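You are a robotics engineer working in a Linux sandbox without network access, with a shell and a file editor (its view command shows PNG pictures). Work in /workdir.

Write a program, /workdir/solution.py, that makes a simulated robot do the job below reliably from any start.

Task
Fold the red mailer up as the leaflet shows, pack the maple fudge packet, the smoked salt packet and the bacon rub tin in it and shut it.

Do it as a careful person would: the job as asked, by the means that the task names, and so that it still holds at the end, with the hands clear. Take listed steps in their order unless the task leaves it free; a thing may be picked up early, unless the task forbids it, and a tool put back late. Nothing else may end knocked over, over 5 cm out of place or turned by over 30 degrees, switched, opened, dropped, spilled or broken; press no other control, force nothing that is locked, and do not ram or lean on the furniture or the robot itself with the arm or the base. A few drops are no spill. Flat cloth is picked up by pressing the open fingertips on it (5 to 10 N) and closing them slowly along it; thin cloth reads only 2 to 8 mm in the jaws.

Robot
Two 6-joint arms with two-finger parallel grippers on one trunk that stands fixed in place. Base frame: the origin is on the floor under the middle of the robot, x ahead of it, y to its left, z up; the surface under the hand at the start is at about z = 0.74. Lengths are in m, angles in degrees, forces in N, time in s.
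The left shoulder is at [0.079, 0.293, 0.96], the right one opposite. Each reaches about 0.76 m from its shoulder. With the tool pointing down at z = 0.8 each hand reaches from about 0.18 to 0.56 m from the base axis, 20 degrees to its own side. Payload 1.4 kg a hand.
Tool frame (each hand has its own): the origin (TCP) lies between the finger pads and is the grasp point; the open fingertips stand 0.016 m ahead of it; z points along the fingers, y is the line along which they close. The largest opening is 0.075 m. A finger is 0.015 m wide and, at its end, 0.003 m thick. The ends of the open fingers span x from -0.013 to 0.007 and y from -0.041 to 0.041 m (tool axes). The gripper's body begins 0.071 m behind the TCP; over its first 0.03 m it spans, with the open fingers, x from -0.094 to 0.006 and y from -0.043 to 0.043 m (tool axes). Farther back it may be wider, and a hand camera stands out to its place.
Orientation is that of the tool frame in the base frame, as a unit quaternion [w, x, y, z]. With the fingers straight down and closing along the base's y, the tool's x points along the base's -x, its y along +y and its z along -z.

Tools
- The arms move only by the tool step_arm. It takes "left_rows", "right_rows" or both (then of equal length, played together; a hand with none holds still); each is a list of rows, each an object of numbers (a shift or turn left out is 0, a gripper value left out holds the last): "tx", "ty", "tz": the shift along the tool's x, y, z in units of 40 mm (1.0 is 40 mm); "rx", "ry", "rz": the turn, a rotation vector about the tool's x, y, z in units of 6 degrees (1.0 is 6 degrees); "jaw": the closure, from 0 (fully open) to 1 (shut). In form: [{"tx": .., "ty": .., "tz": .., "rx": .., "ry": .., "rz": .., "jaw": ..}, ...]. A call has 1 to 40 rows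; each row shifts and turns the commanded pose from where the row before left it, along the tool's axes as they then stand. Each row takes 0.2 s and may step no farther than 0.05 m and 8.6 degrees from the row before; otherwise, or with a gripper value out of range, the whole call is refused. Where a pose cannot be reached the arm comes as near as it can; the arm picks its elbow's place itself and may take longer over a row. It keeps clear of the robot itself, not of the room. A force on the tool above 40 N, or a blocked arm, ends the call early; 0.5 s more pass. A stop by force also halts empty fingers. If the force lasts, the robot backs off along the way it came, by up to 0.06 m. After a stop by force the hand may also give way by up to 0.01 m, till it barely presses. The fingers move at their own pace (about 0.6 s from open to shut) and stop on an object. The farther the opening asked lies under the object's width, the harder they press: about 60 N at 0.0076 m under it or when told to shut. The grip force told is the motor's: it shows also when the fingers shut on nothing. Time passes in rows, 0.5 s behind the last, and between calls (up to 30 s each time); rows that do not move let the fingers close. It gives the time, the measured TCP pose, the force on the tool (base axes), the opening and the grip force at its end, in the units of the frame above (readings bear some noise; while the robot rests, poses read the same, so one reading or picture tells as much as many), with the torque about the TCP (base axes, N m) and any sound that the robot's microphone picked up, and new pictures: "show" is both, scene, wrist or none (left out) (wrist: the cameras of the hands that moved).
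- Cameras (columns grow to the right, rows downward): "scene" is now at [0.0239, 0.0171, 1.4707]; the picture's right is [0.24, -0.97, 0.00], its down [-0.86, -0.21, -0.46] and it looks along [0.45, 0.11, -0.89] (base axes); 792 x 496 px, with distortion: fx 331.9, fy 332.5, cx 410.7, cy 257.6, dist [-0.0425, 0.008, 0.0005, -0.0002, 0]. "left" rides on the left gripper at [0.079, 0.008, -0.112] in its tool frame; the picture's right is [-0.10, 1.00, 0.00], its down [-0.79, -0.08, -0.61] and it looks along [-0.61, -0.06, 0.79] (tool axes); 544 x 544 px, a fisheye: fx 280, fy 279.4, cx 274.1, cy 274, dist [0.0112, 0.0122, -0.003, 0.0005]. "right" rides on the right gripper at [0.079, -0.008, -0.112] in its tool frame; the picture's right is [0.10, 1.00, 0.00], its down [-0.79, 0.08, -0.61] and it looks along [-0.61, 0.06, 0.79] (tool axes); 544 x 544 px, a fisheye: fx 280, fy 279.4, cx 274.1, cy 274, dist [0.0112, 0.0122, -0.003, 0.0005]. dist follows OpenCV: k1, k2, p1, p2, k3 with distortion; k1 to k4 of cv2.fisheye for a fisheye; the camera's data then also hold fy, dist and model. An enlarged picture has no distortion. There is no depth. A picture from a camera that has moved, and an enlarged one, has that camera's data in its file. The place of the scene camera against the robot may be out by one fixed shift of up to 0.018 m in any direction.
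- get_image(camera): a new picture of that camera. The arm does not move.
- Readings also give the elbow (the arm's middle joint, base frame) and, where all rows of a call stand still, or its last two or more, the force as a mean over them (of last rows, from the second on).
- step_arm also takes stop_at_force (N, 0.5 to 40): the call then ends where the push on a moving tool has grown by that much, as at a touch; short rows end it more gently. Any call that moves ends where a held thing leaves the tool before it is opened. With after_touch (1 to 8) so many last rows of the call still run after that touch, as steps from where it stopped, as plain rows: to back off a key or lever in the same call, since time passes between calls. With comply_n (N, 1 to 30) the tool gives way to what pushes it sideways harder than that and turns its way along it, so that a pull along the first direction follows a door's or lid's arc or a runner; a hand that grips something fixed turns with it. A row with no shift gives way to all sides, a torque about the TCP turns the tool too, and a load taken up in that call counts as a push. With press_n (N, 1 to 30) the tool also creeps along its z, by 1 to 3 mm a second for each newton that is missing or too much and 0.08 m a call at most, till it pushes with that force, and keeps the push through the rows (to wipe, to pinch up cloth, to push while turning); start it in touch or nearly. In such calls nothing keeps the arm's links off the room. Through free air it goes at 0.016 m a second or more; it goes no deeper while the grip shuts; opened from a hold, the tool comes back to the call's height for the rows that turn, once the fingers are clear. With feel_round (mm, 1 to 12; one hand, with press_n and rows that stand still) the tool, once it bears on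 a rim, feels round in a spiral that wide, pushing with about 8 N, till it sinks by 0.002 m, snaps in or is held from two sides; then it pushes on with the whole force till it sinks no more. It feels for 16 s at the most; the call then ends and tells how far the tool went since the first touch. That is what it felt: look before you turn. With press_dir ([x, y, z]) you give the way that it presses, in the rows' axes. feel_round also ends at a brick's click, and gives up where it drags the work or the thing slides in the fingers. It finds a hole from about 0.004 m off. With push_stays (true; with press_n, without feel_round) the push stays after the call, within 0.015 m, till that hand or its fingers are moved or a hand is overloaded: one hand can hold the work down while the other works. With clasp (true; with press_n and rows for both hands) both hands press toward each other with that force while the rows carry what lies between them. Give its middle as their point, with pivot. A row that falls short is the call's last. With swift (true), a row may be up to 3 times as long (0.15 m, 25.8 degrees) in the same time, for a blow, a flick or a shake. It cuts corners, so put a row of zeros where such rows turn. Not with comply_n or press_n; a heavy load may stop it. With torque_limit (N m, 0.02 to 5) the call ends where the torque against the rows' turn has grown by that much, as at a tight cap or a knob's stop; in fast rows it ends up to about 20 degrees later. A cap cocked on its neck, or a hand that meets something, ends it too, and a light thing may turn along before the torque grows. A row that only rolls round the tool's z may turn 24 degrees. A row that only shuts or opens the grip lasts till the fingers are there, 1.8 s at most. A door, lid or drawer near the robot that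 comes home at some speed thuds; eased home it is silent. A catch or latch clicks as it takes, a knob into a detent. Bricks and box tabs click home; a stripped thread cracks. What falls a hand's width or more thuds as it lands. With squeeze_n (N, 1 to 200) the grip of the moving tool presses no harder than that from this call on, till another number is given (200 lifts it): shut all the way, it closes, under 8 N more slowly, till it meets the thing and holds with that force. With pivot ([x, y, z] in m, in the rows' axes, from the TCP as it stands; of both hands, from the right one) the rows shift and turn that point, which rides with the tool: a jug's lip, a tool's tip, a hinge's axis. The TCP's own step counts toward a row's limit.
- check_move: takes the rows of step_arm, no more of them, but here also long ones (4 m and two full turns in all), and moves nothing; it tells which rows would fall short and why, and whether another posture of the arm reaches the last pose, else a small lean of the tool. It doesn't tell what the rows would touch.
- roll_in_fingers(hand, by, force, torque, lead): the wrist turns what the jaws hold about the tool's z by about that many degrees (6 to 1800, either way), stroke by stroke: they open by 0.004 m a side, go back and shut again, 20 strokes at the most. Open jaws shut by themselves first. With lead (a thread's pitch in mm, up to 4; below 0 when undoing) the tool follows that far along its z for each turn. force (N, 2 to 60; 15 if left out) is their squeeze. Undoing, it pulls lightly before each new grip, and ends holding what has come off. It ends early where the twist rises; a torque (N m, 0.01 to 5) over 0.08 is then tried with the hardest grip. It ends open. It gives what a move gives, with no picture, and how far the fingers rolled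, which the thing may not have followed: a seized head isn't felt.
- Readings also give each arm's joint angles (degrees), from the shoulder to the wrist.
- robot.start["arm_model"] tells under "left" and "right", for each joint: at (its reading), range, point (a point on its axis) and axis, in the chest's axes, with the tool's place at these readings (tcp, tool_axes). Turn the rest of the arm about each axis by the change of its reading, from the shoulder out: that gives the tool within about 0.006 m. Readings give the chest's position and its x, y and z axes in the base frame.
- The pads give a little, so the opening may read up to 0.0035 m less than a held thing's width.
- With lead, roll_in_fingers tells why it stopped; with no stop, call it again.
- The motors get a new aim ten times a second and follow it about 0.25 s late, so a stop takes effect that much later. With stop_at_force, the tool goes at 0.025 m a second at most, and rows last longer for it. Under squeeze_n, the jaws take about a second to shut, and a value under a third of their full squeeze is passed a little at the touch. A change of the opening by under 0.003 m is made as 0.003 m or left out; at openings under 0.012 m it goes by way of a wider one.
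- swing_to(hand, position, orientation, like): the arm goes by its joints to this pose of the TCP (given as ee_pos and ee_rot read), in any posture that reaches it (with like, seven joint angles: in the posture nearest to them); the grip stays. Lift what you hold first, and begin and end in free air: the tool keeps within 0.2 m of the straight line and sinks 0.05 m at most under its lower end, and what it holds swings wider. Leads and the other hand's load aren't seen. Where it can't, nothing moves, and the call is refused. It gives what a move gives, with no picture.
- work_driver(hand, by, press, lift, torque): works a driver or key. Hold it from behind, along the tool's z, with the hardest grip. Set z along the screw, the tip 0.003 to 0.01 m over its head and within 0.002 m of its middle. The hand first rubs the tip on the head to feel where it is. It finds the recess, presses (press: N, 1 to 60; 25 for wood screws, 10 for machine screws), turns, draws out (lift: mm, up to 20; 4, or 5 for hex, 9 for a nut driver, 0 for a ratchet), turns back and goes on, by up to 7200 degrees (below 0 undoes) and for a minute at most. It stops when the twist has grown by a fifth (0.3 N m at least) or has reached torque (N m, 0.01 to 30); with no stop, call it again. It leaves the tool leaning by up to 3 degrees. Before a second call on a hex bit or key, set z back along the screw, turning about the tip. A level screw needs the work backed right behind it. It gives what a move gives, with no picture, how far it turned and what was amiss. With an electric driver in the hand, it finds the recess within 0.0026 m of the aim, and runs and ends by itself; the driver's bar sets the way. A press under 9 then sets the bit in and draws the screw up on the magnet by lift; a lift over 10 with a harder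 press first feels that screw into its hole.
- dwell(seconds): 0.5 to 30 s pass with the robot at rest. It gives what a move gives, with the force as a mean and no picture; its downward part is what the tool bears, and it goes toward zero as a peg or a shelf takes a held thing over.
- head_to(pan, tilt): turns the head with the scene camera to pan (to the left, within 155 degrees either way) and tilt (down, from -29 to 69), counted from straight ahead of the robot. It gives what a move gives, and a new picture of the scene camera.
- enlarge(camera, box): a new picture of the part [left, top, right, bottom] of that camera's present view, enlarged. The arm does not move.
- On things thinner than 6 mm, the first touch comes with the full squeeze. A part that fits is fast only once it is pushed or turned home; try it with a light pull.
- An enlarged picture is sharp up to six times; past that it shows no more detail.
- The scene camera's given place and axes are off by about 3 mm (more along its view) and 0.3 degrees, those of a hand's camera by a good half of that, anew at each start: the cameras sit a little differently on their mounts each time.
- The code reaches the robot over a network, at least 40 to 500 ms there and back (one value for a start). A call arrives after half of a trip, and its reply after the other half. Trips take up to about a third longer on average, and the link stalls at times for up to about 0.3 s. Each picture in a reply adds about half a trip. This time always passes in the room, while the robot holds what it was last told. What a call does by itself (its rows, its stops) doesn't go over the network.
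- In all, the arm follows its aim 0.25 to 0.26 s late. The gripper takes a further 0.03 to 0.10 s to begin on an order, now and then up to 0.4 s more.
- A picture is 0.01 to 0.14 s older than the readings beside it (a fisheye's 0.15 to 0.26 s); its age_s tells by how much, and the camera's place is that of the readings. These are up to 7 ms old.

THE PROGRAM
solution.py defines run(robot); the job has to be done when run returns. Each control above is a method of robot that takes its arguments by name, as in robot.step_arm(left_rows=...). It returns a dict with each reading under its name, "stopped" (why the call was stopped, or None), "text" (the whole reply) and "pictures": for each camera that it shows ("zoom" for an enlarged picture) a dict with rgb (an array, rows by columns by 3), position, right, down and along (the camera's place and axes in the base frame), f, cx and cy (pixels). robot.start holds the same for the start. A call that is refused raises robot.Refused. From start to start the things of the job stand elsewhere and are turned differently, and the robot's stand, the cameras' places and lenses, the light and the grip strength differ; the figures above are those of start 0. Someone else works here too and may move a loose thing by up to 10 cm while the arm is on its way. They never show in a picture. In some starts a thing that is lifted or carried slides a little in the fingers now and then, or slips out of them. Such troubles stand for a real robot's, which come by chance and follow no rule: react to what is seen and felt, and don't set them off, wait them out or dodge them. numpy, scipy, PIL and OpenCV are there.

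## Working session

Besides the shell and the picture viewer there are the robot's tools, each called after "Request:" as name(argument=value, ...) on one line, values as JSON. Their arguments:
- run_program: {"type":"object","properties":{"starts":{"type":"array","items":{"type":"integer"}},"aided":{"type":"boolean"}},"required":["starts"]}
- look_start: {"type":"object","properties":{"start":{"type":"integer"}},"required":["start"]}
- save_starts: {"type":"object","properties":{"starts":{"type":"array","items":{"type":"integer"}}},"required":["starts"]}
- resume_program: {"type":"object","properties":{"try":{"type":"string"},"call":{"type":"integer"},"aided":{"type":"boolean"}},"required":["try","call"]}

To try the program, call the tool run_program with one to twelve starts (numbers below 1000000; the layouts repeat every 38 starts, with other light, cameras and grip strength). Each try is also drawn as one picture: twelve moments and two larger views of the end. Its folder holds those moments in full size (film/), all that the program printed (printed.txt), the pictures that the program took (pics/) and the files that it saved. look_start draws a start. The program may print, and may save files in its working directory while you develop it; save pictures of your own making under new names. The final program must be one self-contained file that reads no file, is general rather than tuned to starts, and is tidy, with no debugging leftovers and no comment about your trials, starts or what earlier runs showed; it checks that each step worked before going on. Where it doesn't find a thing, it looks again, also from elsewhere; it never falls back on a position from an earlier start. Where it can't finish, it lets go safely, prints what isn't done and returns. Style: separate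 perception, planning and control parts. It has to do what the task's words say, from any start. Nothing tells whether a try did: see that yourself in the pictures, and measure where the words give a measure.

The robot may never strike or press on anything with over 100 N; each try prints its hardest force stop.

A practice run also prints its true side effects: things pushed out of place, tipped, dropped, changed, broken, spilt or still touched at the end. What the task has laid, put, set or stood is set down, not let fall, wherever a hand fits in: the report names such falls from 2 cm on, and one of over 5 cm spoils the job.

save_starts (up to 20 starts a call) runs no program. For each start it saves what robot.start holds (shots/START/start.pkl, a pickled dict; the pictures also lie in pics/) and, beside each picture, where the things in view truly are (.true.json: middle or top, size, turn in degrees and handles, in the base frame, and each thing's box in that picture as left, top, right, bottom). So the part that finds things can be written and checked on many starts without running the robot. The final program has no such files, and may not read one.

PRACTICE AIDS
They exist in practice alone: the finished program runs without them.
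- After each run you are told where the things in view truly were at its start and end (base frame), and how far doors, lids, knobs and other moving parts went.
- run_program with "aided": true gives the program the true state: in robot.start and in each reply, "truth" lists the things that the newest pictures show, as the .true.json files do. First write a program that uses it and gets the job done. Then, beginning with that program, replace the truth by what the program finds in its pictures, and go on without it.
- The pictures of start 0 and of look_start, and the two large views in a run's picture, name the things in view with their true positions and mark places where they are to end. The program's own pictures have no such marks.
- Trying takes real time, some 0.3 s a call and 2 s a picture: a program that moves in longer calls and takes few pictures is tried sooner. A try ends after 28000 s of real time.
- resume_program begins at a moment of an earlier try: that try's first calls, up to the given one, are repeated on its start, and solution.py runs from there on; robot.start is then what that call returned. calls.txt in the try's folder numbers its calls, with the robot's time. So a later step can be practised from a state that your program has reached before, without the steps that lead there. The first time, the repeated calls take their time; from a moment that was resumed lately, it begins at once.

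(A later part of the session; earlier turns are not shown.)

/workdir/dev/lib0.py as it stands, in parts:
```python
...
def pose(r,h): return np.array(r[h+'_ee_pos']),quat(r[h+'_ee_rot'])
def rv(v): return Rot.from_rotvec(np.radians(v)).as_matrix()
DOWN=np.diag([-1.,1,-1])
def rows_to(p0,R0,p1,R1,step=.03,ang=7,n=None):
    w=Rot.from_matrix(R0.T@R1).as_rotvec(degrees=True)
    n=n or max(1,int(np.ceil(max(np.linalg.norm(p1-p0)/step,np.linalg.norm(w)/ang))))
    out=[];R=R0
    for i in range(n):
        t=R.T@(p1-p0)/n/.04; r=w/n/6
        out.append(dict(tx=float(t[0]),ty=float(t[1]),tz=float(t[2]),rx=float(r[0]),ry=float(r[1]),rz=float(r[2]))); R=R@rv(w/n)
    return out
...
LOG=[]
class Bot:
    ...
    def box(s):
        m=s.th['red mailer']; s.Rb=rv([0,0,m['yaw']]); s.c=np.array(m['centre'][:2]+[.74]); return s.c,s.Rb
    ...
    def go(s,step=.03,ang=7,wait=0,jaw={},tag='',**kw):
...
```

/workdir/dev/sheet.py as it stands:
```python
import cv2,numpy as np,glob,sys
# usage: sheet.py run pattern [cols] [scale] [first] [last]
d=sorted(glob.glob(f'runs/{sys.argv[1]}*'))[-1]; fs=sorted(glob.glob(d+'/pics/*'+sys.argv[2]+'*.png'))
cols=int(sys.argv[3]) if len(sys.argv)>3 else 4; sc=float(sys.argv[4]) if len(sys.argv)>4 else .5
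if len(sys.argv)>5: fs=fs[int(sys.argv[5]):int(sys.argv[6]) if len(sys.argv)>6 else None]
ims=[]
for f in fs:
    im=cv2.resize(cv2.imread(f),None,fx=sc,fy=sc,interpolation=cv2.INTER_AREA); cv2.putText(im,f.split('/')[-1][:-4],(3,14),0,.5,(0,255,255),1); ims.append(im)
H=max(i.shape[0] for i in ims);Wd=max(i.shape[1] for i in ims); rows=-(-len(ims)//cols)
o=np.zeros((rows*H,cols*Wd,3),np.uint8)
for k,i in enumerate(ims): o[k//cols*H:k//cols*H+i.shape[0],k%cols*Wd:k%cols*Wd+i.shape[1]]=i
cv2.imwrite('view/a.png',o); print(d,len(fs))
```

View /workdir/view/a.png

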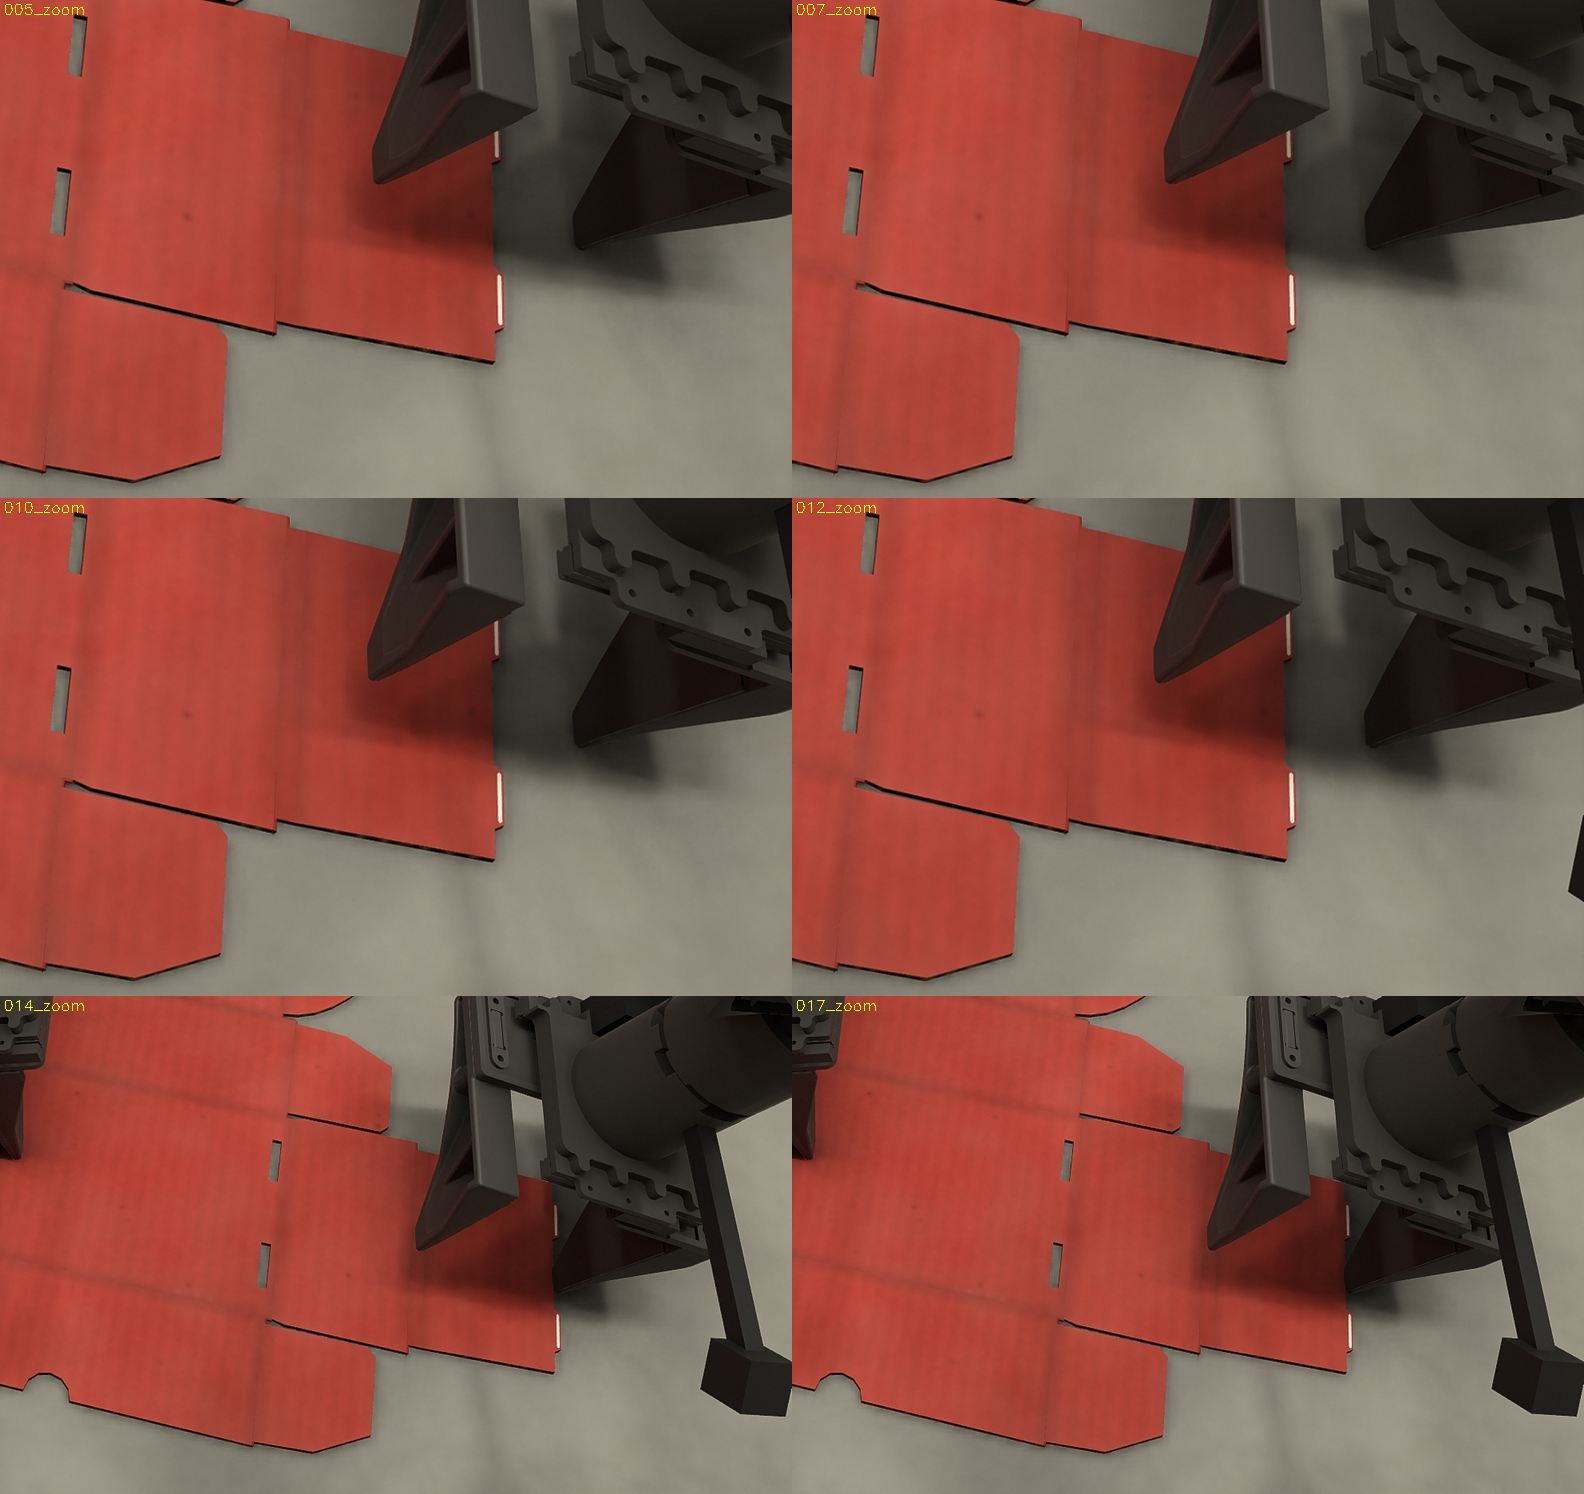

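```bash
cd /workdir; cat dev/lib0.py - > solution.py <<'E'
def run(robot):
    b=Bot(robot); b.box(); W=b.W; rng=np.random.default_rng(int(abs(b.c[0])*1e4))
    for h,sg,o in(('left',1,'right'),('right',-1,'left')):
        b.go(**{o:(np.array([.3,-sg*.36,.98]),DOWN)})
        for k in range(14):
            R=rv([sg*rng.uniform(-45,15),rng.uniform(-30,10),0])@rv([0,0,rng.uniform(-70,70)-sg*15])@DOWN
            p=np.array([rng.uniform(.33,.55),sg*rng.uniform(-.05,.2),rng.uniform(.81,.87)])
            try:
                p0,R0=b.cmd[h]
                if 'every' not in robot.check_move(**{h+'_rows':rows_to(p0,R0,p,R)})['text']: continue
            except robot.Refused as e: print(e); continue
            b.go(**{h:(p,R)},wait=0)
            b.go(**{h:(p,R)},wait=1)
            b.go(**{h:(p,R)},wait=3,show='wrist')
            for j in range(2):
                p=p+rng.normal(0,.008,3); b.go(**{h:(p,R)},wait=3,step=.005)
        b.go(**{h:(np.array([.35,sg*.2,.95]),DOWN)})
    pickle.dump((robot.start,LOG),open('log.pkl','wb'))
E
```

```text
(no output)
```

Request:
run_program(starts=[17,29], aided=true)

```text
start 17: the program ran to its end; ended at 215 s after 157 calls; force stops 0; side effects: none; picture: runs/006_start17/film.png
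truly, at the start (base frame, m): red mailer middle [0.456, 0.002, 0.741], turned -93.0 degrees; maple fudge packet middle [0.568, 0.217, 0.749], turned 133.0 degrees; red mailer inside top [0.46, 0.002, 0.743], turned -93.0 degrees; smoked salt packet middle [0.448, 0.338, 0.749], turned -59.0 degrees; bacon rub tin middle [0.681, -0.278, 0.749], turned 152.0 degrees; red mailer right front ear middle [0.364, -0.114, 0.741], turned to -0.0 degrees (shut 90.0, open 0.0); red mailer left front ear middle [0.375, 0.126, 0.741], turned to -0.0 degrees (shut 90.0, open 0.0); red mailer left inner wall middle [0.465, 0.201, 0.741], turned to 0.0 degrees (shut 90.0, open 0.0); red mailer left wall top middle [0.464, 0.167, 0.741], turned to 0.0 degrees (shut 90.0, open 0.0); red mailer front wall middle [0.369, 0.006, 0.741], turned to 0.0 degrees (shut 90.0, open 0.0); red mailer right outer wall middle [0.45, -0.128, 0.741], turned to -0.0 degrees (shut 90.0, open 0.0); red mailer right wall top middle [0.449, -0.163, 0.741], turned to 0.0 degrees (shut 90.0, open 0.0); red mailer left outer wall middle [0.462, 0.132, 0.741], turned to -0.0 degrees (shut 90.0, open 0.0); red mailer right inner wall middle [0.447, -0.197, 0.741], turned to 0.0 degrees (shut 90.0, open 0.0); red mailer right back ear middle [0.537, -0.122, 0.741], turned to 0.0 degrees (shut 90.0, open 0.0); red mailer left back ear middle [0.548, 0.118, 0.741], turned to 0.0 degrees (shut 90.0, open 0.0)
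truly, at the end (base frame, m): red mailer middle [0.456, 0.002, 0.741], turned -93.0 degrees; maple fudge packet middle [0.568, 0.217, 0.749], turned 133.0 degrees; red mailer inside top [0.46, 0.002, 0.743], turned -93.0 degrees; smoked salt packet middle [0.448, 0.338, 0.749], turned -59.0 degrees; bacon rub tin middle [0.681, -0.278, 0.749], turned 152.0 degrees; red mailer right front ear middle [0.364, -0.114, 0.741], turned to -0.0 degrees (shut 90.0, open 0.0); red mailer right inner wall middle [0.447, -0.197, 0.741], turned to 0.0 degrees (shut 90.0, open 0.0); red mailer right wall top middle [0.449, -0.163, 0.741], turned to 0.0 degrees (shut 90.0, open 0.0); red mailer right outer wall middle [0.45, -0.128, 0.741], turned to -0.0 degrees (shut 90.0, open 0.0); red mailer right back ear middle [0.537, -0.122, 0.741], turned to 0.0 degrees (shut 90.0, open 0.0); red mailer front wall middle [0.369, 0.006, 0.741], turned to 0.0 degrees (shut 90.0, open 0.0); red mailer left inner wall middle [0.465, 0.201, 0.741], turned to 0.0 degrees (shut 90.0, open 0.0); red mailer back wall middle [0.544, -0.002, 0.741], turned to -0.0 degrees (shut 90.0, open 0.0); red mailer left front ear middle [0.375, 0.126, 0.741], turned to -0.0 degrees (shut 90.0, open 0.0); red mailer left wall top middle [0.464, 0.167, 0.741], turned to 0.0 degrees (shut 90.0, open 0.0); red mailer right lid wing middle [0.626, -0.116, 0.741], turned to 0.0 degrees (shut 90.0, open 0.0)
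truly, parts that move: red mailer right front ear turns from 90 (shut) to 0 (open) degrees: -0 at the start, -0 to -0 on the way, -0 at the end; red mailer left front ear turns from 90 (shut) to 0 (open) degrees: -0 at the start, -0 to -0 on the way, -0 at the end; red mailer left inner wall turns from 90 (shut) to 0 (open) degrees: 0 at the start, 0 to 0 on the way, 0 at the end; red mailer left wall top turns from 90 (shut) to 0 (open) degrees: 0 at the start, 0 to 0 on the way, 0 at the end; red mailer front wall turns from 90 (shut) to 0 (open) degrees: 0 at the start, 0 to 0 on the way, 0 at the end; red mailer right outer wall turns from 90 (shut) to 0 (open) degrees: -0 at the start, -0 to -0 on the way, -0 at the end; red mailer right wall top turns from 90 (shut) to 0 (open) degrees: 0 at the start, 0 to 0 on the way, 0 at the end; red mailer left outer wall turns from 90 (shut) to 0 (open) degrees: -0 at the start, -0 to -0 on the way, -0 at the end

start 29: the program ran to its end; ended at 259 s after 167 calls; force stops 0; side effects: none; picture: runs/006_start29/film.png
truly, at the start (base frame, m): red mailer middle [0.392, -0.039, 0.742], turned -98.0 degrees; maple fudge packet middle [0.499, 0.243, 0.749], turned -135.0 degrees; red mailer inside top [0.395, -0.039, 0.743], turned -98.0 degrees; smoked salt packet middle [0.251, 0.134, 0.749], turned -158.0 degrees; bacon rub tin middle [0.313, -0.333, 0.749], turned -151.0 degrees; red mailer right front ear middle [0.289, -0.146, 0.742], turned to -0.0 degrees (shut 90.0, open 0.0); red mailer left front ear middle [0.322, 0.092, 0.742], turned to -0.0 degrees (shut 90.0, open 0.0); red mailer right outer wall middle [0.374, -0.167, 0.742], turned to -0.0 degrees (shut 90.0, open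 0.0); red mailer right wall top middle [0.369, -0.202, 0.742], turned to 0.0 degrees (shut 90.0, open 0.0); red mailer front wall middle [0.305, -0.027, 0.742], turned to 0.0 degrees (shut 90.0, open 0.0); red mailer right inner wall middle [0.364, -0.236, 0.742], turned to 0.0 degrees (shut 90.0, open 0.0); red mailer left outer wall middle [0.409, 0.09, 0.742], turned to -0.0 degrees (shut 90.0, open 0.0); red mailer right back ear middle [0.461, -0.169, 0.741], turned to 0.0 degrees (shut 90.0, open 0.0); red mailer left wall top middle [0.414, 0.125, 0.742], turned to 0.0 degrees (shut 90.0, open 0.0); red mailer left inner wall middle [0.419, 0.159, 0.742], turned to 0.0 degrees (shut 90.0, open 0.0); red mailer back wall middle [0.479, -0.051, 0.741], turned to 0.0 degrees (shut 90.0, open 0.0)
truly, at the end (base frame, m): red mailer middle [0.392, -0.039, 0.742], turned -98.0 degrees; maple fudge packet middle [0.499, 0.243, 0.749], turned -135.0 degrees; red mailer inside top [0.395, -0.039, 0.743], turned -98.0 degrees; smoked salt packet middle [0.251, 0.134, 0.749], turned -158.0 degrees; bacon rub tin middle [0.313, -0.333, 0.749], turned -151.0 degrees; red mailer right wall top middle [0.369, -0.202, 0.742], turned to 0.0 degrees (shut 90.0, open 0.0); red mailer right inner wall middle [0.364, -0.236, 0.742], turned to 0.0 degrees (shut 90.0, open 0.0); red mailer right outer wall middle [0.374, -0.167, 0.742], turned to -0.0 degrees (shut 90.0, open 0.0); red mailer right front ear middle [0.289, -0.146, 0.742], turned to -0.0 degrees (shut 90.0, open 0.0); red mailer right back ear middle [0.461, -0.169, 0.741], turned to 0.0 degrees (shut 90.0, open 0.0); red mailer front wall middle [0.305, -0.027, 0.742], turned to 0.0 degrees (shut 90.0, open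 0.0); red mailer back wall middle [0.479, -0.051, 0.741], turned to 0.0 degrees (shut 90.0, open 0.0); red mailer right lid wing middle [0.549, -0.172, 0.742], turned to 0.0 degrees (shut 90.0, open 0.0); copper coil middle [0.279, 0.569, 0.757], turned -90.0 degrees; coil rest middle [0.279, 0.569, 0.747], turned -90.0 degrees; red mailer lid middle [0.564, -0.063, 0.742], turned to 0.0 degrees (shut 90.0, open 0.0)
truly, parts that move: red mailer right front ear turns from 90 (shut) to 0 (open) degrees: -0 at the start, -0 to -0 on the way, -0 at the end; red mailer left front ear turns from 90 (shut) to 0 (open) degrees: -0 at the start, -0 to -0 on the way, -0 at the end; red mailer right outer wall turns from 90 (shut) to 0 (open) degrees: -0 at the start, -0 to -0 on the way, -0 at the end; red mailer right wall top turns from 90 (shut) to 0 (open) degrees: 0 at the start, 0 to 0 on the way, 0 at the end; red mailer front wall turns from 90 (shut) to 0 (open) degrees: 0 at the start, 0 to 0 on the way, 0 at the end; red mailer right inner wall turns from 90 (shut) to 0 (open) degrees: 0 at the start, 0 to 0 on the way, 0 at the end; red mailer left outer wall turns from 90 (shut) to 0 (open) degrees: -0 at the start, -0 to -0 on the way, -0 at the end; red mailer right back ear turns from 90 (shut) to 0 (open) degrees: 0 at the start, 0 to 0 on the way, 0 at the end
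```

```bash
cd /workdir; ls runs runs/006*; python3 dev/sheet.py 006 t.p 6 .45; python3 dev/sheet.py 006 t 6 .45
```

```text
runs:
003_start0
004_start0
005_start17
006_start17
006_start29

runs/006_start17:
calls.txt
film
film.png
log.pkl
pics
printed.txt
solution.py

runs/006_start29:
calls.txt
film
film.png
log.pkl
pics
printed.txt
solution.py
runs/006_start29 29Traceback (most recent call last):
  File "/workdir/dev/sheet.py", line 9, in <module>
    H=max(i.shape[0] for i in ims);Wd=max(i.shape[1] for i in ims); rows=-(-len(ims)//cols)
ValueError: max() iterable argument is empty
```

View /workdir/view/a.png

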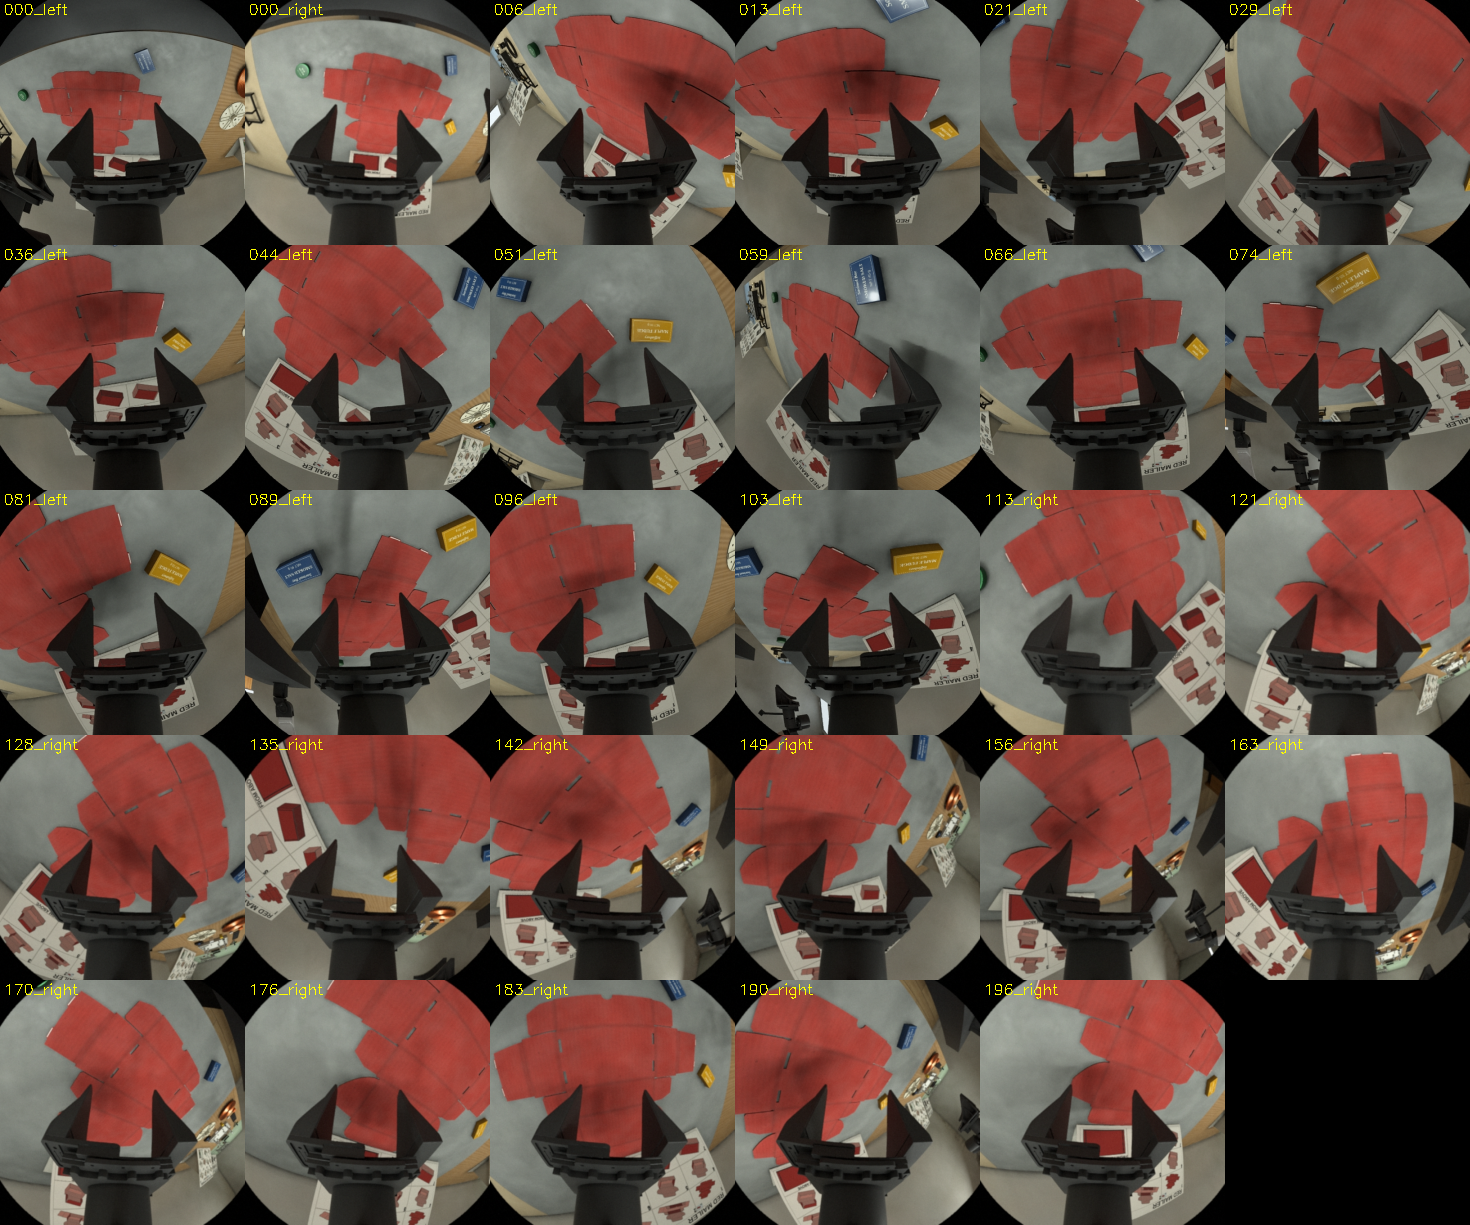

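```bash
cd /workdir; ls -la --time-style=full-iso runs/006*/ | grep -E "pkl|solution|film.png"; cat > dev/k1.py <<'E'
import sys; sys.path.insert(0,'dev')
from lib0 import *
J6=[0,1,3,4,5,6]
class Kin:
    def __init__(s,m,chest):
        s.q0=np.radians(m['at'])[J6]; s.pt=np.array(m['point'])[J6]+chest; s.ax=np.array(m['axis'])[J6]; s.ax/=np.linalg.norm(s.ax,axis=1)[:,None]
        s.p=np.array(m['tcp'])+chest; s.R=Rot.from_matrix(np.array(m['tool_axes']).T).as_matrix(); s.lim=np.radians(m['range'])[J6]
    def fk(s,q,jac=False):
        R=np.eye(3);t=np.zeros(3);A=[];P=[]
        Rs=Rot.from_rotvec(s.ax*(q-s.q0)[:,None]).as_matrix()
        for i in range(6):
            A.append(R@s.ax[i]);P.append(R@s.pt[i]+t)
            t=t+R@(s.pt[i]-Rs[i]@s.pt[i]);R=R@Rs[i]
        p=R@s.p+t;R=R@s.R
        if not jac: return p,R
        A=np.array(A);return p,R,np.vstack([np.cross(A,p-np.array(P)).T,A.T])
    def ik(s,p,R,q):
        q=q.copy()
        for _ in range(30):
            p0,R0,J=s.fk(q,True);e=np.r_[p-p0,Rot.from_matrix(R@R0.T).as_rotvec()]
            if abs(e).max()<1e-6:break
            q+=np.linalg.solve(J.T@J+1e-6*np.eye(6),J.T@e)
        return q
if __name__=='__main__':
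  np.set_printoptions(precision=2)
  for run in('006_start17','006_start29'):
    st,L=pickle.load(open(f'runs/{run}/log.pkl','rb'))
    for h in('left','right'):
        K=Kin(st['arm_model'][h],np.array(st['chest position']))
        E=[];T=[];prev=None;k=0;FE=[]
        for cmd,r in L:
            q=np.radians(r[h+'_joint angles'])[J6];p,R=pose(r,h);p1,R1,J=K.fk(q,True)
            FE.append(np.r_[(p-p1)*1000,Rot.from_matrix(R@R1.T).as_rotvec(degrees=True)])
            qm=K.ik(p,R,q);qc=K.ik(*cmd[h],q)
            tau=-J.T@np.r_[r[h+'_contact_force'],r[h+'_wrist_torque']]
            if prev is not None and abs(qc-prev).max()>1e-4 or (h in r['pictures']):
                if run=='006_start17' and h=='left' and k<24: print(np.degrees(qc-prev).round(1),np.degrees(qc-qm),tau,h in r['pictures'])
                k+=1
            if h in r['pictures']: E.append(np.degrees(qc-qm));T.append(tau)
            prev=qc
        E=np.array(E);T=np.array(T)
        print(run,h,'fk err',np.abs(FE).max(0));print(' err min/max',E.min(0),E.max(0));print(' tau',T.min(0),T.max(0))
        print(' kp',np.array([np.polyfit(np.radians(E[:,i]),T[:,i],1) for i in range(6)]).T)
E
python3 dev/k1.py
```

```text
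-rw-r--r-- 1 agent agent  1420701 1970-01-01 00:00:00.000000000 +0000 film.png
-rw-r--r-- 1 agent agent 25848141 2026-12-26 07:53:30.966409593 +0000 log.pkl
-rw-r--r-- 1 agent agent     3950 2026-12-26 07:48:56.878795814 +0000 solution.py
-rw-r--r-- 1 agent agent  1412438 1970-01-01 00:00:00.000000000 +0000 film.png
-rw-r--r-- 1 agent agent 27675151 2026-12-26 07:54:18.366407464 +0000 log.pkl
-rw-r--r-- 1 agent agent     3950 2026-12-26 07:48:58.675956769 +0000 solution.py
[ -2.6  23.2  10.  -47.7 -32.2  18.5] [-0.16  1.1   0.36 -2.69 -2.22  1.61] [ 0.07  0.88  0.87  0.24  0.11 -0.04] False
[-0.  0.  0.  0.  0. -0.] [-0.17  1.07  0.33 -0.9  -1.07  0.92] [ 0.34  0.95  0.6   0.01  0.04 -0.07] True
[ 1.5  1.9 -1.  -1.8  0.4  1.7] [ 0.31  1.49 -0.68 -0.88 -0.72  0.66] [-0.42  0.19 -1.46 -1.26  0.29  0.09] False
[-0.4  2.1 -0.4 -1.5 -0.1 -0.5] [ 0.06  1.2  -1.1  -0.77 -0.74  0.34] [-0.68  0.24 -1.6  -1.36  0.41  0.06] False
[ 27.1 -21.   23.2  -5.   43.   33.9] [ 0.21 -1.27  0.68  1.46  2.99  2.8 ] [ 0.02  0.31  1.75  1.23 -0.03 -0.12] False
[-0.  0. -0. -0. -0.  0.] [ 0.07 -1.27  0.7   0.95  0.82  1.07] [-0.63  0.32  1.78  1.28  0.31 -0.14] True
[ 1.3 -1.7 -1.3  3.2  0.4  1.2] [ 0.4  -1.45 -0.59  1.2   0.83  0.96] [ 0.3  -0.8  -0.02  0.38 -0.13  0.01] False
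[-0.7 -1.3  4.1 -3.  -0.2 -0.7] [-0.17 -1.52  0.73 -0.95  0.51  0.24] [-0.16  0.45  2.16  1.41  0.13 -0.26] False
[ -6.    2.3 -10.2  11.9 -15.9  19.2] [-0.16  0.75 -0.74  1.29 -1.5   1.87] [-0.76 -0.8  -2.5  -1.55  0.11  0.38] False
[ 0. -0.  0. -0.  0.  0.] [-0.21  0.62 -0.45  0.44 -0.82  1.02] [-0.72 -0.8  -2.35 -1.42  0.08  0.38] True
[ 0.6 -0.   1.1 -1.1  0.1  0.5] [ 0.09  0.7   0.44 -0.49 -0.66  0.78] [ 0.07  0.02 -0.48 -0.41 -0.12  0.18] False
[-0.8 -0.8 -2.8  3.6 -0.2 -0.8] [-0.4  -0.14 -0.87  0.66 -0.85  0.14] [-0.54 -0.95 -2.12 -1.21 -0.02  0.25] False
[-23.7  13.6   5.2 -39.8 -22.3 -39. ] [ 0.05  0.76 -1.52 -2.02 -2.39 -1.66] [-0.15 -0.04 -1.68 -1.08  0.34 -0.08] False
[-0. -0. -0.  0.  0.  0.] [ 0.21  0.74 -1.08 -0.89 -0.9  -0.26] [-0.7  -0.47 -1.9  -1.12  0.37 -0.05] True
[-1.2  1.2 -1.   0.2 -0.7 -1.1] [-0.36  1.   -1.27 -0.38 -1.08 -0.69] [-0.73 -0.17 -1.94 -1.19  0.51 -0.09] False
[ 0.7 -1.3 -1.6  2.6  0.4  0.7] [ 0.13 -0.2  -1.11  1.24 -0.72 -0.03] [-0.53 -0.75 -1.38 -0.63  0.11  0.13] False
[ 27.9  -1.   -4.8   7.6  12.9 -26. ] [ 0.16 -0.61 -1.03  1.38  1.23 -1.19] [-0.6  -0.98 -1.24 -0.55  0.14 -0.02] False
[0. 0. 0. 0. 0. 0.] [ 0.14 -0.65 -0.91  0.66  0.77 -0.4 ] [-0.2  -1.32 -1.75 -0.81  0.06  0.03] True
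[-1.4  0.   2.2 -2.  -0.8 -1.2] [-0.34 -0.6   1.02 -1.32  0.01 -0.56] [ 0.25  0.54  1.68  0.94 -0.13 -0.16] False
[-0.  -3.4  4.5 -1.  -0.  -0. ] [-0.37 -1.95  1.18 -1.35 -0.04 -0.59] [-0.11  0.11  2.15  1.36 -0.07 -0.17] False
[-24.3  -3.6  -4.3  22.4 -10.9  -6.2] [-0.05 -1.21 -0.7   1.84 -1.56 -0.95] [ 0.14 -1.34 -0.69  0.11 -0.39  0.  ] False
[0. 0. 0. 0. 0. 0.] [ 0.05 -1.12 -0.74  0.62 -1.03 -0.68] [-0.35 -1.18 -0.84 -0.05 -0.18  0.  ] True
[-1.1  1.2 -0.  -0.7 -0.4 -1.2] [-0.5  -0.1  -0.65 -0.1  -1.04 -0.6 ] [-0.73 -0.83 -1.62 -0.86  0.12 -0.07] False
[ 2.3 -2.5  2.1 -0.5  0.7  2.4] [ 0.22 -1.55  0.82 -0.62 -0.47  0.61] [ 1.17 -0.1   1.68  1.34 -0.64  0.13] False
006_start17 left fk err [0.79 0.7  0.56 0.16 0.17 0.19]
 err min/max [-0.21 -2.21 -1.08 -1.08 -1.28 -0.81] [0.21 1.31 1.18 0.95 0.85 1.07]
 tau [-1.61 -1.32 -2.61 -2.37 -0.18 -0.17] [0.34 0.95 2.81 2.21 0.38 0.38]
 kp [[-50.65  -7.77 122.43  -8.78  -0.35   3.8 ]
 [ -0.28  -0.4   -0.34  -0.57   0.09   0.03]]
006_start17 right fk err [0.65 0.56 0.73 0.13 0.14 0.15]
 err min/max [-0.69 -1.85 -4.96 -1.4  -1.36 -1.17] [0.51 2.07 1.01 2.58 0.8  1.21]
 tau [-1.39 -2.09 -3.78 -2.71 -0.43 -0.14] [0.63 0.89 2.84 2.22 0.35 0.51]
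 kp [[ 24.35 -23.55  38.36 -40.23   3.85   4.7 ]
 [ -0.    -0.37  -0.09  -0.13  -0.01   0.05]]
006_start29 left fk err [0.67 0.71 0.93 0.13 0.15 0.15]
 err min/max [-0.53 -1.64 -1.85 -1.38 -1.33 -1.21] [0.56 1.76 1.15 1.1  1.09 1.01]
 tau [-0.8  -1.97 -3.63 -2.94 -0.46 -0.23] [1.17 0.89 2.25 1.48 0.23 0.43]
 kp [[ 37.53  -0.98 106.14 -81.57   1.5    8.78]
 [  0.2   -0.56   0.1   -0.61  -0.04   0.07]]
006_start29 right fk err [0.75 0.61 0.67 0.14 0.2  0.17]
 err min/max [-0.29 -1.94 -2.24 -1.16 -1.08 -1.2 ] [0.36 2.09 1.2  1.47 0.92 1.19]
 tau [-1.73 -2.19 -4.17 -3.23 -0.75 -0.47] [1.33 1.01 3.11 2.66 0.3  0.29]
 kp [[ 86.1  -36.7  137.08 -82.95  12.38   5.72]
 [  0.08  -0.59   0.33  -0.24  -0.06  -0.01]]
```

```bash
cd /workdir; cat > dev/k2.py <<'E'
import sys; sys.path.insert(0,'dev')
from k1 import *
np.set_printoptions(precision=2)
for run in('006_start17','006_start29'):
    st,L=pickle.load(open(f'runs/{run}/log.pkl','rb'))
    for h in('left','right'):
        K=Kin(st['arm_model'][h],np.array(st['chest position']))
        D=[];prev=None;pm=None
        for cmd,r in L:
            q=np.radians(r[h+'_joint angles'])[J6];p,R=pose(r,h);p1,R1,J=K.fk(q,True)
            qm=K.ik(p,R,q);qc=K.ik(*cmd[h],q)
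            if prev is not None and (1e-4<abs(qc-prev).max()<.15 or h in r['pictures']):
                if h in r['pictures']: mv=qm-far
                else: mv=qm-pm
                D.append((qc-qm,J,np.array(r[h+'_contact_force']),np.array(r[h+'_wrist_torque']),mv,qm))
            if prev is not None and abs(qc-prev).max()>.15: far=pm
            prev=qc;pm=qm
        F=np.concatenate([d[2] for d in D]);M=np.concatenate([d[3] for d in D])
        for nm,f in(('full',lambda J:np.linalg.inv(J.T)[:3]),('pinv',lambda J:np.linalg.pinv(J[:3].T))):
            A=np.vstack([-f(d[1])*d[0] for d in D]);k=np.linalg.lstsq(A,F,rcond=None)[0];print(run,h,nm,k,np.std(A@k-F),np.std(F))
        A=np.vstack([-np.linalg.inv(d[1].T)[3:]*d[0] for d in D]);k=np.linalg.lstsq(A,M,rcond=None)[0];print('  M',k,np.std(A@k-M),np.std(M))
        e=np.degrees([d[0] for d in D]);mv=np.degrees([d[4] for d in D])
        for i in range(6):
            a=e[mv[:,i]>.3,i];b=e[mv[:,i]<-.3,i];print('   j',i,'+ %.2f±%.2f  - %.2f±%.2f'%(a.mean(),a.std(),b.mean(),b.std()),end=';')
        print()
E
python3 dev/k2.py
```

```text
006_start17 left full [32.54 42.14 34.5   5.75  4.4   6.23] 1.4341415468784025 3.8553389664144135
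006_start17 left pinv [ 32.8   32.57 146.71  11.77 -31.05  82.1 ] 2.3863476325394566 3.8553389664144135
  M [-4.58  0.18 -0.75  3.36  5.09  3.95] 0.03984464853533982 0.07767850807838646
   j 0 + 0.18±0.14  - -0.17±0.22;   j 1 + 1.10±0.23  - -1.21±0.93;   j 2 + 0.59±0.72  - -0.72±0.29;   j 3 + 0.56±0.43  - -0.74±0.53;   j 4 + 0.60±0.24  - -1.02±0.13;   j 5 + 0.80±0.20  - -0.58±0.18;
006_start17 right full [26.03 33.3  -7.34 11.76 -4.22  6.35] 3.6042499715441156 4.40221037809073
006_start17 right pinv [ 32.56  46.19  82.46  37.65  -7.92 -90.03] 3.638717694638324 4.40221037809073
  M [-9.16 -0.14 -0.81  2.81  5.44  4.65] 0.04232195984999113 0.08715674960497558
   j 0 + 0.38±0.13  - -0.51±0.21;   j 1 + 1.49±0.36  - -0.66±1.21;   j 2 + -0.11±1.99  - -1.60±1.02;   j 3 + 1.17±0.56  - -0.33±1.26;   j 4 + 0.19±0.57  - -1.03±0.19;   j 5 + 0.88±0.15  - -0.92±0.19;
006_start29 left full [43.18 37.63 29.35  5.35  2.27  6.16] 1.9461159726192623 4.161569882735226
006_start29 left pinv [ 52.82  37.12 167.55  15.09  -7.87 166.61] 2.273468511385196 4.161569882735226
  M [ 1.63 -1.    0.51  2.54  5.09  4.23] 0.03648269559911087 0.08219472137687568
   j 0 + 0.35±0.17  - -0.46±0.11;   j 1 + 1.21±0.36  - -1.29±0.49;   j 2 + 0.52±0.67  - -1.04±0.41;   j 3 + 0.65±0.32  - -0.88±0.34;   j 4 + 0.93±0.11  - -1.03±0.25;   j 5 + 0.88±0.16  - -0.77±0.35;
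006_start29 right full [ 67.74  27.06  29.25 -13.22  -3.7    1.25] 2.0093958621592947 5.105653794926426
006_start29 right pinv [127.75  31.72 211.45  27.85  38.93  32.62] 2.3478165019962667 5.105653794926426
  M [-7.05 -0.28  0.04  2.34  6.03  3.9 ] 0.039688590205303034 0.07942298605199957
   j 0 + 0.31±0.13  - -0.20±0.09;   j 1 + 1.71±0.35  - -1.77±0.22;   j 2 + 0.81±0.23  - -1.36±0.53;   j 3 + 0.78±0.56  - -0.86±0.22;   j 4 + 0.68±0.15  - -0.91±0.20;   j 5 + 0.89±0.15  - -0.77±0.28;
```

```bash
cd /workdir; cat > dev/k3.py <<'E'
import sys; sys.path.insert(0,'dev')
from k1 import *
np.set_printoptions(precision=2)
for run,h in(('006_start17','right'),('006_start29','right'),('006_start17','left')):
    st,L=pickle.load(open(f'runs/{run}/log.pkl','rb'))
    K=Kin(st['arm_model'][h],np.array(st['chest position']))
    print(run,h)
    for cmd,r in L:
        if h in r['pictures']:
            q=np.radians(r[h+'_joint angles'])[J6];p,R=pose(r,h);p1,R1,J=K.fk(q,True)
            qm=K.ik(p,R,q);qc=K.ik(*cmd[h],q)
            F=-np.linalg.inv(J.T)@(np.array([40,40,40,5,5,5])*(qc-qm))
            print(np.degrees(q).round(),np.degrees(qc-qm),((cmd[h][0]-p)*1000).round(1),F[:3].round(1),r[h+'_contact_force'],F[3:],r[h+'_wrist_torque'])
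print(L[5][1]['text'])
E
python3 dev/k3.py | cut -c1-220
```

```text
006_start17 right
[19. 76. 17. 88. 91. 43.] [ 0.51  0.97 -4.96  2.58  0.8   1.06] [ 4.4  4.3 12.1] [-463.1 -162.7 -110.8] [4.6, 1.0, -1.9] [  40.55 -106.63  -12.48] [0.03, 0.09, 0.1]
[ 19.  26. 108.  44.  71.  19.] [-0.07 -1.24 -0.84 -0.63 -1.03 -1.17] [ 8.7  4.6 10. ] [-0.1  0.4 -2.4] [0.1, -0.3, -3.4] [-0.03  0.13 -0.08] [-0.16, 0.03, -0.11]
[24. 47. 71. 45. 94. 60.] [ 0.51  1.88 -2.18  1.7   0.76  1.21] [-0.2  2.9 -6.4] [-16.1  -8.4  -2.2] [-10.0, -5.2, -1.7] [ 2.08 -4.09 -0.24] [0.1, -0.06, 0.09]
[ 13.   3. 146.  -3.  64. -46.] [-0.67 -0.56  0.08 -0.38 -1.13 -1.1 ] [ 3.  -0.4  4.1] [ 1.1  2.6 -1.2] [5.6, 2.5, -1.0] [-0.4   0.18 -0.19] [-0.07, 0.15, -0.11]
[ 30.  36.  99.  22.  64. -44.] [ 0.36  0.92 -0.69  0.8  -0.8   0.76] [-4.6  3.6 -3.9] [-4.2 -2.7  0.4] [-7.0, -4.5, 1.9] [ 0.59 -1.02 -0.36] [-0.01, -0.18, 0.03]
[31. 55. 63. 55. 67. 18.] [-0.49  1.55 -1.47  1.1  -0.72  0.85] [ 0.8 -1.3 -4.6] [-13.7  -6.3  -0.7] [-11.2, -5.8, 0.8] [ 1.6  -3.07 -1.57] [-0.04, -0.18, 0.05]
[17. 49. 80. 51. 69. 30.] [ 0.03 -1.85  0.67  0.63  0.59  1.1 ] [-0.7 -0.9 10.2] [ 7.8  1.7 -1.9] [8.9, 2.9, -1.7] [-0.23  1.79  0.9 ] [0.08, -0.06, 0.07]
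[ 40.  47.  68.  55. 100.  10.] [ 0.17  0.26 -1.2   0.93  0.69 -0.91] [2.  0.  3.5] [-5.9 -5.4 -2.2] [-5.3, -5.5, -1.7] [ 1.36 -1.51  0.22] [0.13, -0.06, -0.09]
[50. 56. 49. 79. 96. 20.] [ 0.17  1.31 -0.7   0.73 -0.75  0.87] [-4.5  1.1 -6.4] [ -7.6 -10.   -2. ] [-6.5, -8.1, -0.4] [ 2.26 -1.85  0.19] [0.04, -0.08, 0.08]
[ 37.  24. 111.  36.  98. -17.] [-0.23 -1.17  0.5  -0.84  0.18 -0.47] [ 3.6 -0.1  4.9] [ 3.2  3.3 -0.7] [5.0, 5.6, -0.9] [-0.78  0.86 -0.24] [-0.03, 0.12, -0.11]
[26. 63. 38. 83. 88. 64.] [-0.67  2.07 -1.41  1.63 -1.01  0.71] [-2.6 -3.8 -9.1] [-29.4 -13.   -6.1] [-5.3, -1.8, 1.1] [ 3.3  -6.81 -1.46] [-0.02, -0.11, 0.07]
[ 21.   3. 135.  13.  62. -28.] [-0.69 -1.02  1.01 -1.4  -1.36 -0.97] [ 1.4 -0.2  3.3] [4.5 3.2 0.2] [5.5, 2.0, -0.3] [-0.86  1.09  0.36] [-0.14, 0.14, -0.12]
[16. 36. 92. 35. 81. -9.] [-0.57  1.47 -1.11  0.86  0.42  0.87] [ 1.  -4.8 -6.2] [-8.3 -1.3  0.1] [-7.9, -2.7, -0.5] [ 0.44 -2.06 -0.2 ] [0.06, -0.1, 0.11]
006_start29 right
[ 1. 47. 79. 56. 63. 33.] [ 0.36  0.99 -0.9  -0.81 -1.08  0.99] [ 5.3  5.8 -2.1] [-6.9 -0.4  0.4] [-9.4, -0.7, 0.9] [-0.08 -1.39 -0.81] [-0.09, 0.04, 0.09]
[ 23.  50.  72.  50.  85. -16.] [ 0.12 -0.84  0.04 -0.97  0.47 -0.93] [6.3 1.4 6.1] [ 2.8  1.1 -0.5] [2.9, 0.0, -1.6] [-0.26  0.78 -0.04] [0.07, 0.11, -0.07]
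[ 32.  45.  78.  55.  97. -16.] [ 0.11 -1.94  0.67  0.65  0.7  -1.06] [-0.5 -2.6 11.8] [ 7.2  4.6 -1.2] [8.9, 5.8, -1.7] [-1.06  1.73 -0.42] [0.12, 0.0, -0.11]
[ 42.  67.  27.  65.  94. -34.] [ 0.23  1.59 -0.92  0.65 -0.55 -0.75] [ -3.4   1.4 -11. ] [-28.5 -26.   -9.2] [-10.2, -9.6, -0.9] [ 6.11 -7.42  1.62] [0.05, -0.12, -0.1]
[ 26.  27. 114.  18.  62.  -8.] [-0.12 -1.49  0.6  -0.78 -0.94  0.84] [1.  2.9 8.8] [ 5.   1.9 -1.7] [6.5, 2.8, -2.7] [-0.52  1.09  0.63] [-0.15, 0.01, 0.02]
[21. 45. 79. 41. 57. 12.] [-0.29  1.9  -1.79  1.18 -1.08  0.87] [ 0.8  1.2 -4.8] [-14.   -3.5  -0.6] [-9.6, -2.0, -0.7] [ 1.03 -2.98 -2.04] [-0.07, -0.15, 0.04]
[ 13.  38.  96.  41.  58. -33.] [-0.18 -1.69  1.2   0.27  0.69 -1.2 ] [-2.5 -4.4  5.4] [ 8.5  1.6 -1.2] [8.6, 1.2, -1.9] [-0.28  1.98  0.86] [0.11, 0.0, -0.04]
[ 26.  52.  58.  77.  92. -44.] [ 0.18  2.09 -2.24  1.47  0.84 -0.62] [ 1.5 -0.8 -5.1] [-21.4 -10.9  -4.2] [-11.4, -5.1, -1.7] [ 2.4  -4.94  0.86] [0.13, -0.04, -0.09]
[ 16.  39.  84.  61.  73. -15.] [-0.02 -1.54  0.79 -0.89 -0.67  1.19] [1.1 3.  6.7] [ 7.8  1.5 -0. ] [8.6, 2.4, -1.2] [-0.47  1.86  0.59] [-0.08, 0.01, 0.1]
[17. 64. 45. 73. 89. -4.] [-0.01  1.38 -0.91  0.44  0.66  0.79] [-0.8 -1.7 -7. ] [-15.7  -4.9  -1.4] [-9.8, -2.6, -0.8] [ 1.21 -3.7   0.05] [0.06, -0.04, 0.09]
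[22. 48. 70. 62. 71. 35.] [ 0.24 -1.81  0.83 -0.85 -0.82  0.73] [ 0.6  4.9 10.5] [10.1  2.8  0. ] [9.8, 2.9, 0.0] [-0.79  2.26  1.14] [-0.13, 0.03, 0.08]
[ 21.  27. 117.  18.  50.   6.] [ 0.06 -1.36  0.77 -1.16 -1.01 -0.75] [0.6 2.5 7. ] [ 5.6  1.3 -1.4] [7.4, 1.6, -2.1] [-0.36  1.16  0.88] [-0.15, 0.12, -0.09]
[11. 53. 62. 59. 77.  2.] [-0.12  1.57 -1.27  0.82  0.92  0.02] [ 0.2 -3.6 -7.3] [-13.9  -2.   -1.3] [-13.9, -1.6, -1.2] [ 0.7  -3.34 -0.75] [0.08, -0.08, -0.01]
006_start17 left
[12. 34. 99. 32. 60. 32.] [-0.17  1.07  0.33 -0.9  -1.07  0.92] [-1.1 -1.6 -6. ] [-1.   0.2  2. ] [0.3, 0.7, 2.6] [ 0.31 -0.17  0.02] [0.13, 0.05, 0.02]
[ 40.  19. 120.  22. 101.  67.] [ 0.07 -1.27  0.7   0.95  0.82  1.07] [-2.7  4.5  3.6] [ 4.  -2.9 -1.6] [3.1, -4.6, -1.4] [ 0.55  0.84 -0.13] [-0.1, -0.05, -0.12]
[ 35.  16. 114.  34.  87.  87.] [-0.21  0.62 -0.45  0.44 -0.82  1.02] [ 0.  -1.2 -1.2] [-2.6  1.5 -0.1] [-5.7, 3.0, -0.9] [-0.32 -0.67  0.11] [0.04, -0.15, -0.07]
[ 11.  29. 118.  -2.  65.  49.] [ 0.21  0.74 -1.08 -0.89 -0.9  -0.26] [ 5.9 -4.8  2.7] [-4.8  1.   1. ] [-5.6, 0.5, 1.1] [-0.04 -0.77  0.63] [0.1, 0.15, 0.11]
[ 38.  29. 111.   7.  76.  23.] [ 0.14 -0.65 -0.91  0.66  0.77 -0.4 ] [ 4.7 -2.1  7.7] [-1.4  1.3 -2. ] [-2.5, 1.9, -2.3] [-0.6  -0.36  0.15] [-0.11, -0.01, 0.01]
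[ 13.  23. 113.  27.  66.  15.] [ 0.05 -1.12 -0.74  0.62 -1.03 -0.68] [ 3.  -3.3 10.7] [-0.1 -0.3 -2.7] [-0.4, -1.1, -3.6] [-0.14 -0.1   0.14] [0.04, -0.08, 0.08]
[ 38.  25. 113.  26.  96.   2.] [ 0.18  0.85 -0.08 -1.08  0.61 -0.58] [ 2.9 -1.  -4.1] [-1.4  1.4  1.5] [-2.6, 2.2, 1.7] [-0.32 -0.19  0.  ] [0.0, 0.11, 0.07]
[  5.  25. 105.  48.  54. -28.] [ 0.11  1.31 -0.85  0.77 -0.93 -0.69] [-0.3 -2.6 -2.6] [-6.3 -0.5  0.2] [-6.8, 0.2, -0.8] [ 0.12 -1.47  0.93] [0.09, -0.06, 0.08]
[ 29.  25. 118.  10.  89.  66.] [-0.13  1.13 -0.97 -0.65  0.25  0.38] [ 6.5 -1.7 -2. ] [-4.9  2.5  1.3] [-4.5, 3.9, 1.8] [-0.43 -0.94  0.21] [0.01, 0.08, -0.1]
[ 21.  24. 106.  36. 110.  36.] [-0.03 -0.03 -0.29  0.36  0.85 -0.18] [1.1 2.5 1.8] [-0.9  0.4 -0.6] [-4.4, 1.7, -1.9] [-0.16 -0.25 -0.07] [-0.12, -0.09, 0.03]
[24. 66. 44. 52. 59. 25.] [ 0.09  0.84 -0.27  0.36 -1.28 -0.64] [-4.2 -1.8 -4.6] [-7.1  2.5 -0.1] [-10.9, 3.8, 0.3] [-0.6  -1.49  1.18] [0.1, -0.07, 0.09]
[ 34.  42.  76.  64.  87. -11.] [ 0.12 -2.21  1.18 -0.62  0.31 -0.81] [0.8 0.3 9.6] [10.3 -6.9  0.3] [8.1, -5.0, -0.1] [1.65 2.49 0.03] [-0.04, 0.1, 0.07]
clock: 10.4
left_ee_pos: [0.4361, 0.1024, 0.8262]
left_ee_rot: [0.012, -0.137, 0.947, -0.29]
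left_contact_force: [-6.3, 1.6, 3.0]
left_mean force: [-7.03, 1.17, 1.74]
left_wrist_torque: [0.09, 0.05, -0.03]
left_width: 0.0749
left_grip_force: 0.1
left_joint angles: [13.4, 37.5, 0.0, 98.8, 28.5, 59.5, 34.0]
left_elbow: [0.236, 0.258, 1.1688]
right_ee_pos: [0.2995, -0.3579, 0.9814]
right_ee_rot: [-0.007, 0.005, 1.0, 0.002]
right_contact_force: [3.3, -0.8, 2.1]
right_mean force: [3.52, 0.45, 2.61]
right_wrist_torque: [0.06, 0.09, -0.11]
right_width: 0.0749
right_grip_force: 0.0
right_joint angles: [-11.7, 4.5, 0.0, 99.8, 76.6, 89.9, -11.1]
right_elbow: [0.1001, -0.3078, 1.2231]
left joints allow a turn about the tool's z of: [160.0, -80.0]
chest position: [0.0001, -0.0001, 0.9601]
chest axes: [[1.0, 0.0, 0.0], [0.0, 1.0, 0.0], [0.0, 0.0, 1.0]]
head pan, tilt: [11.3, 48.2]
```

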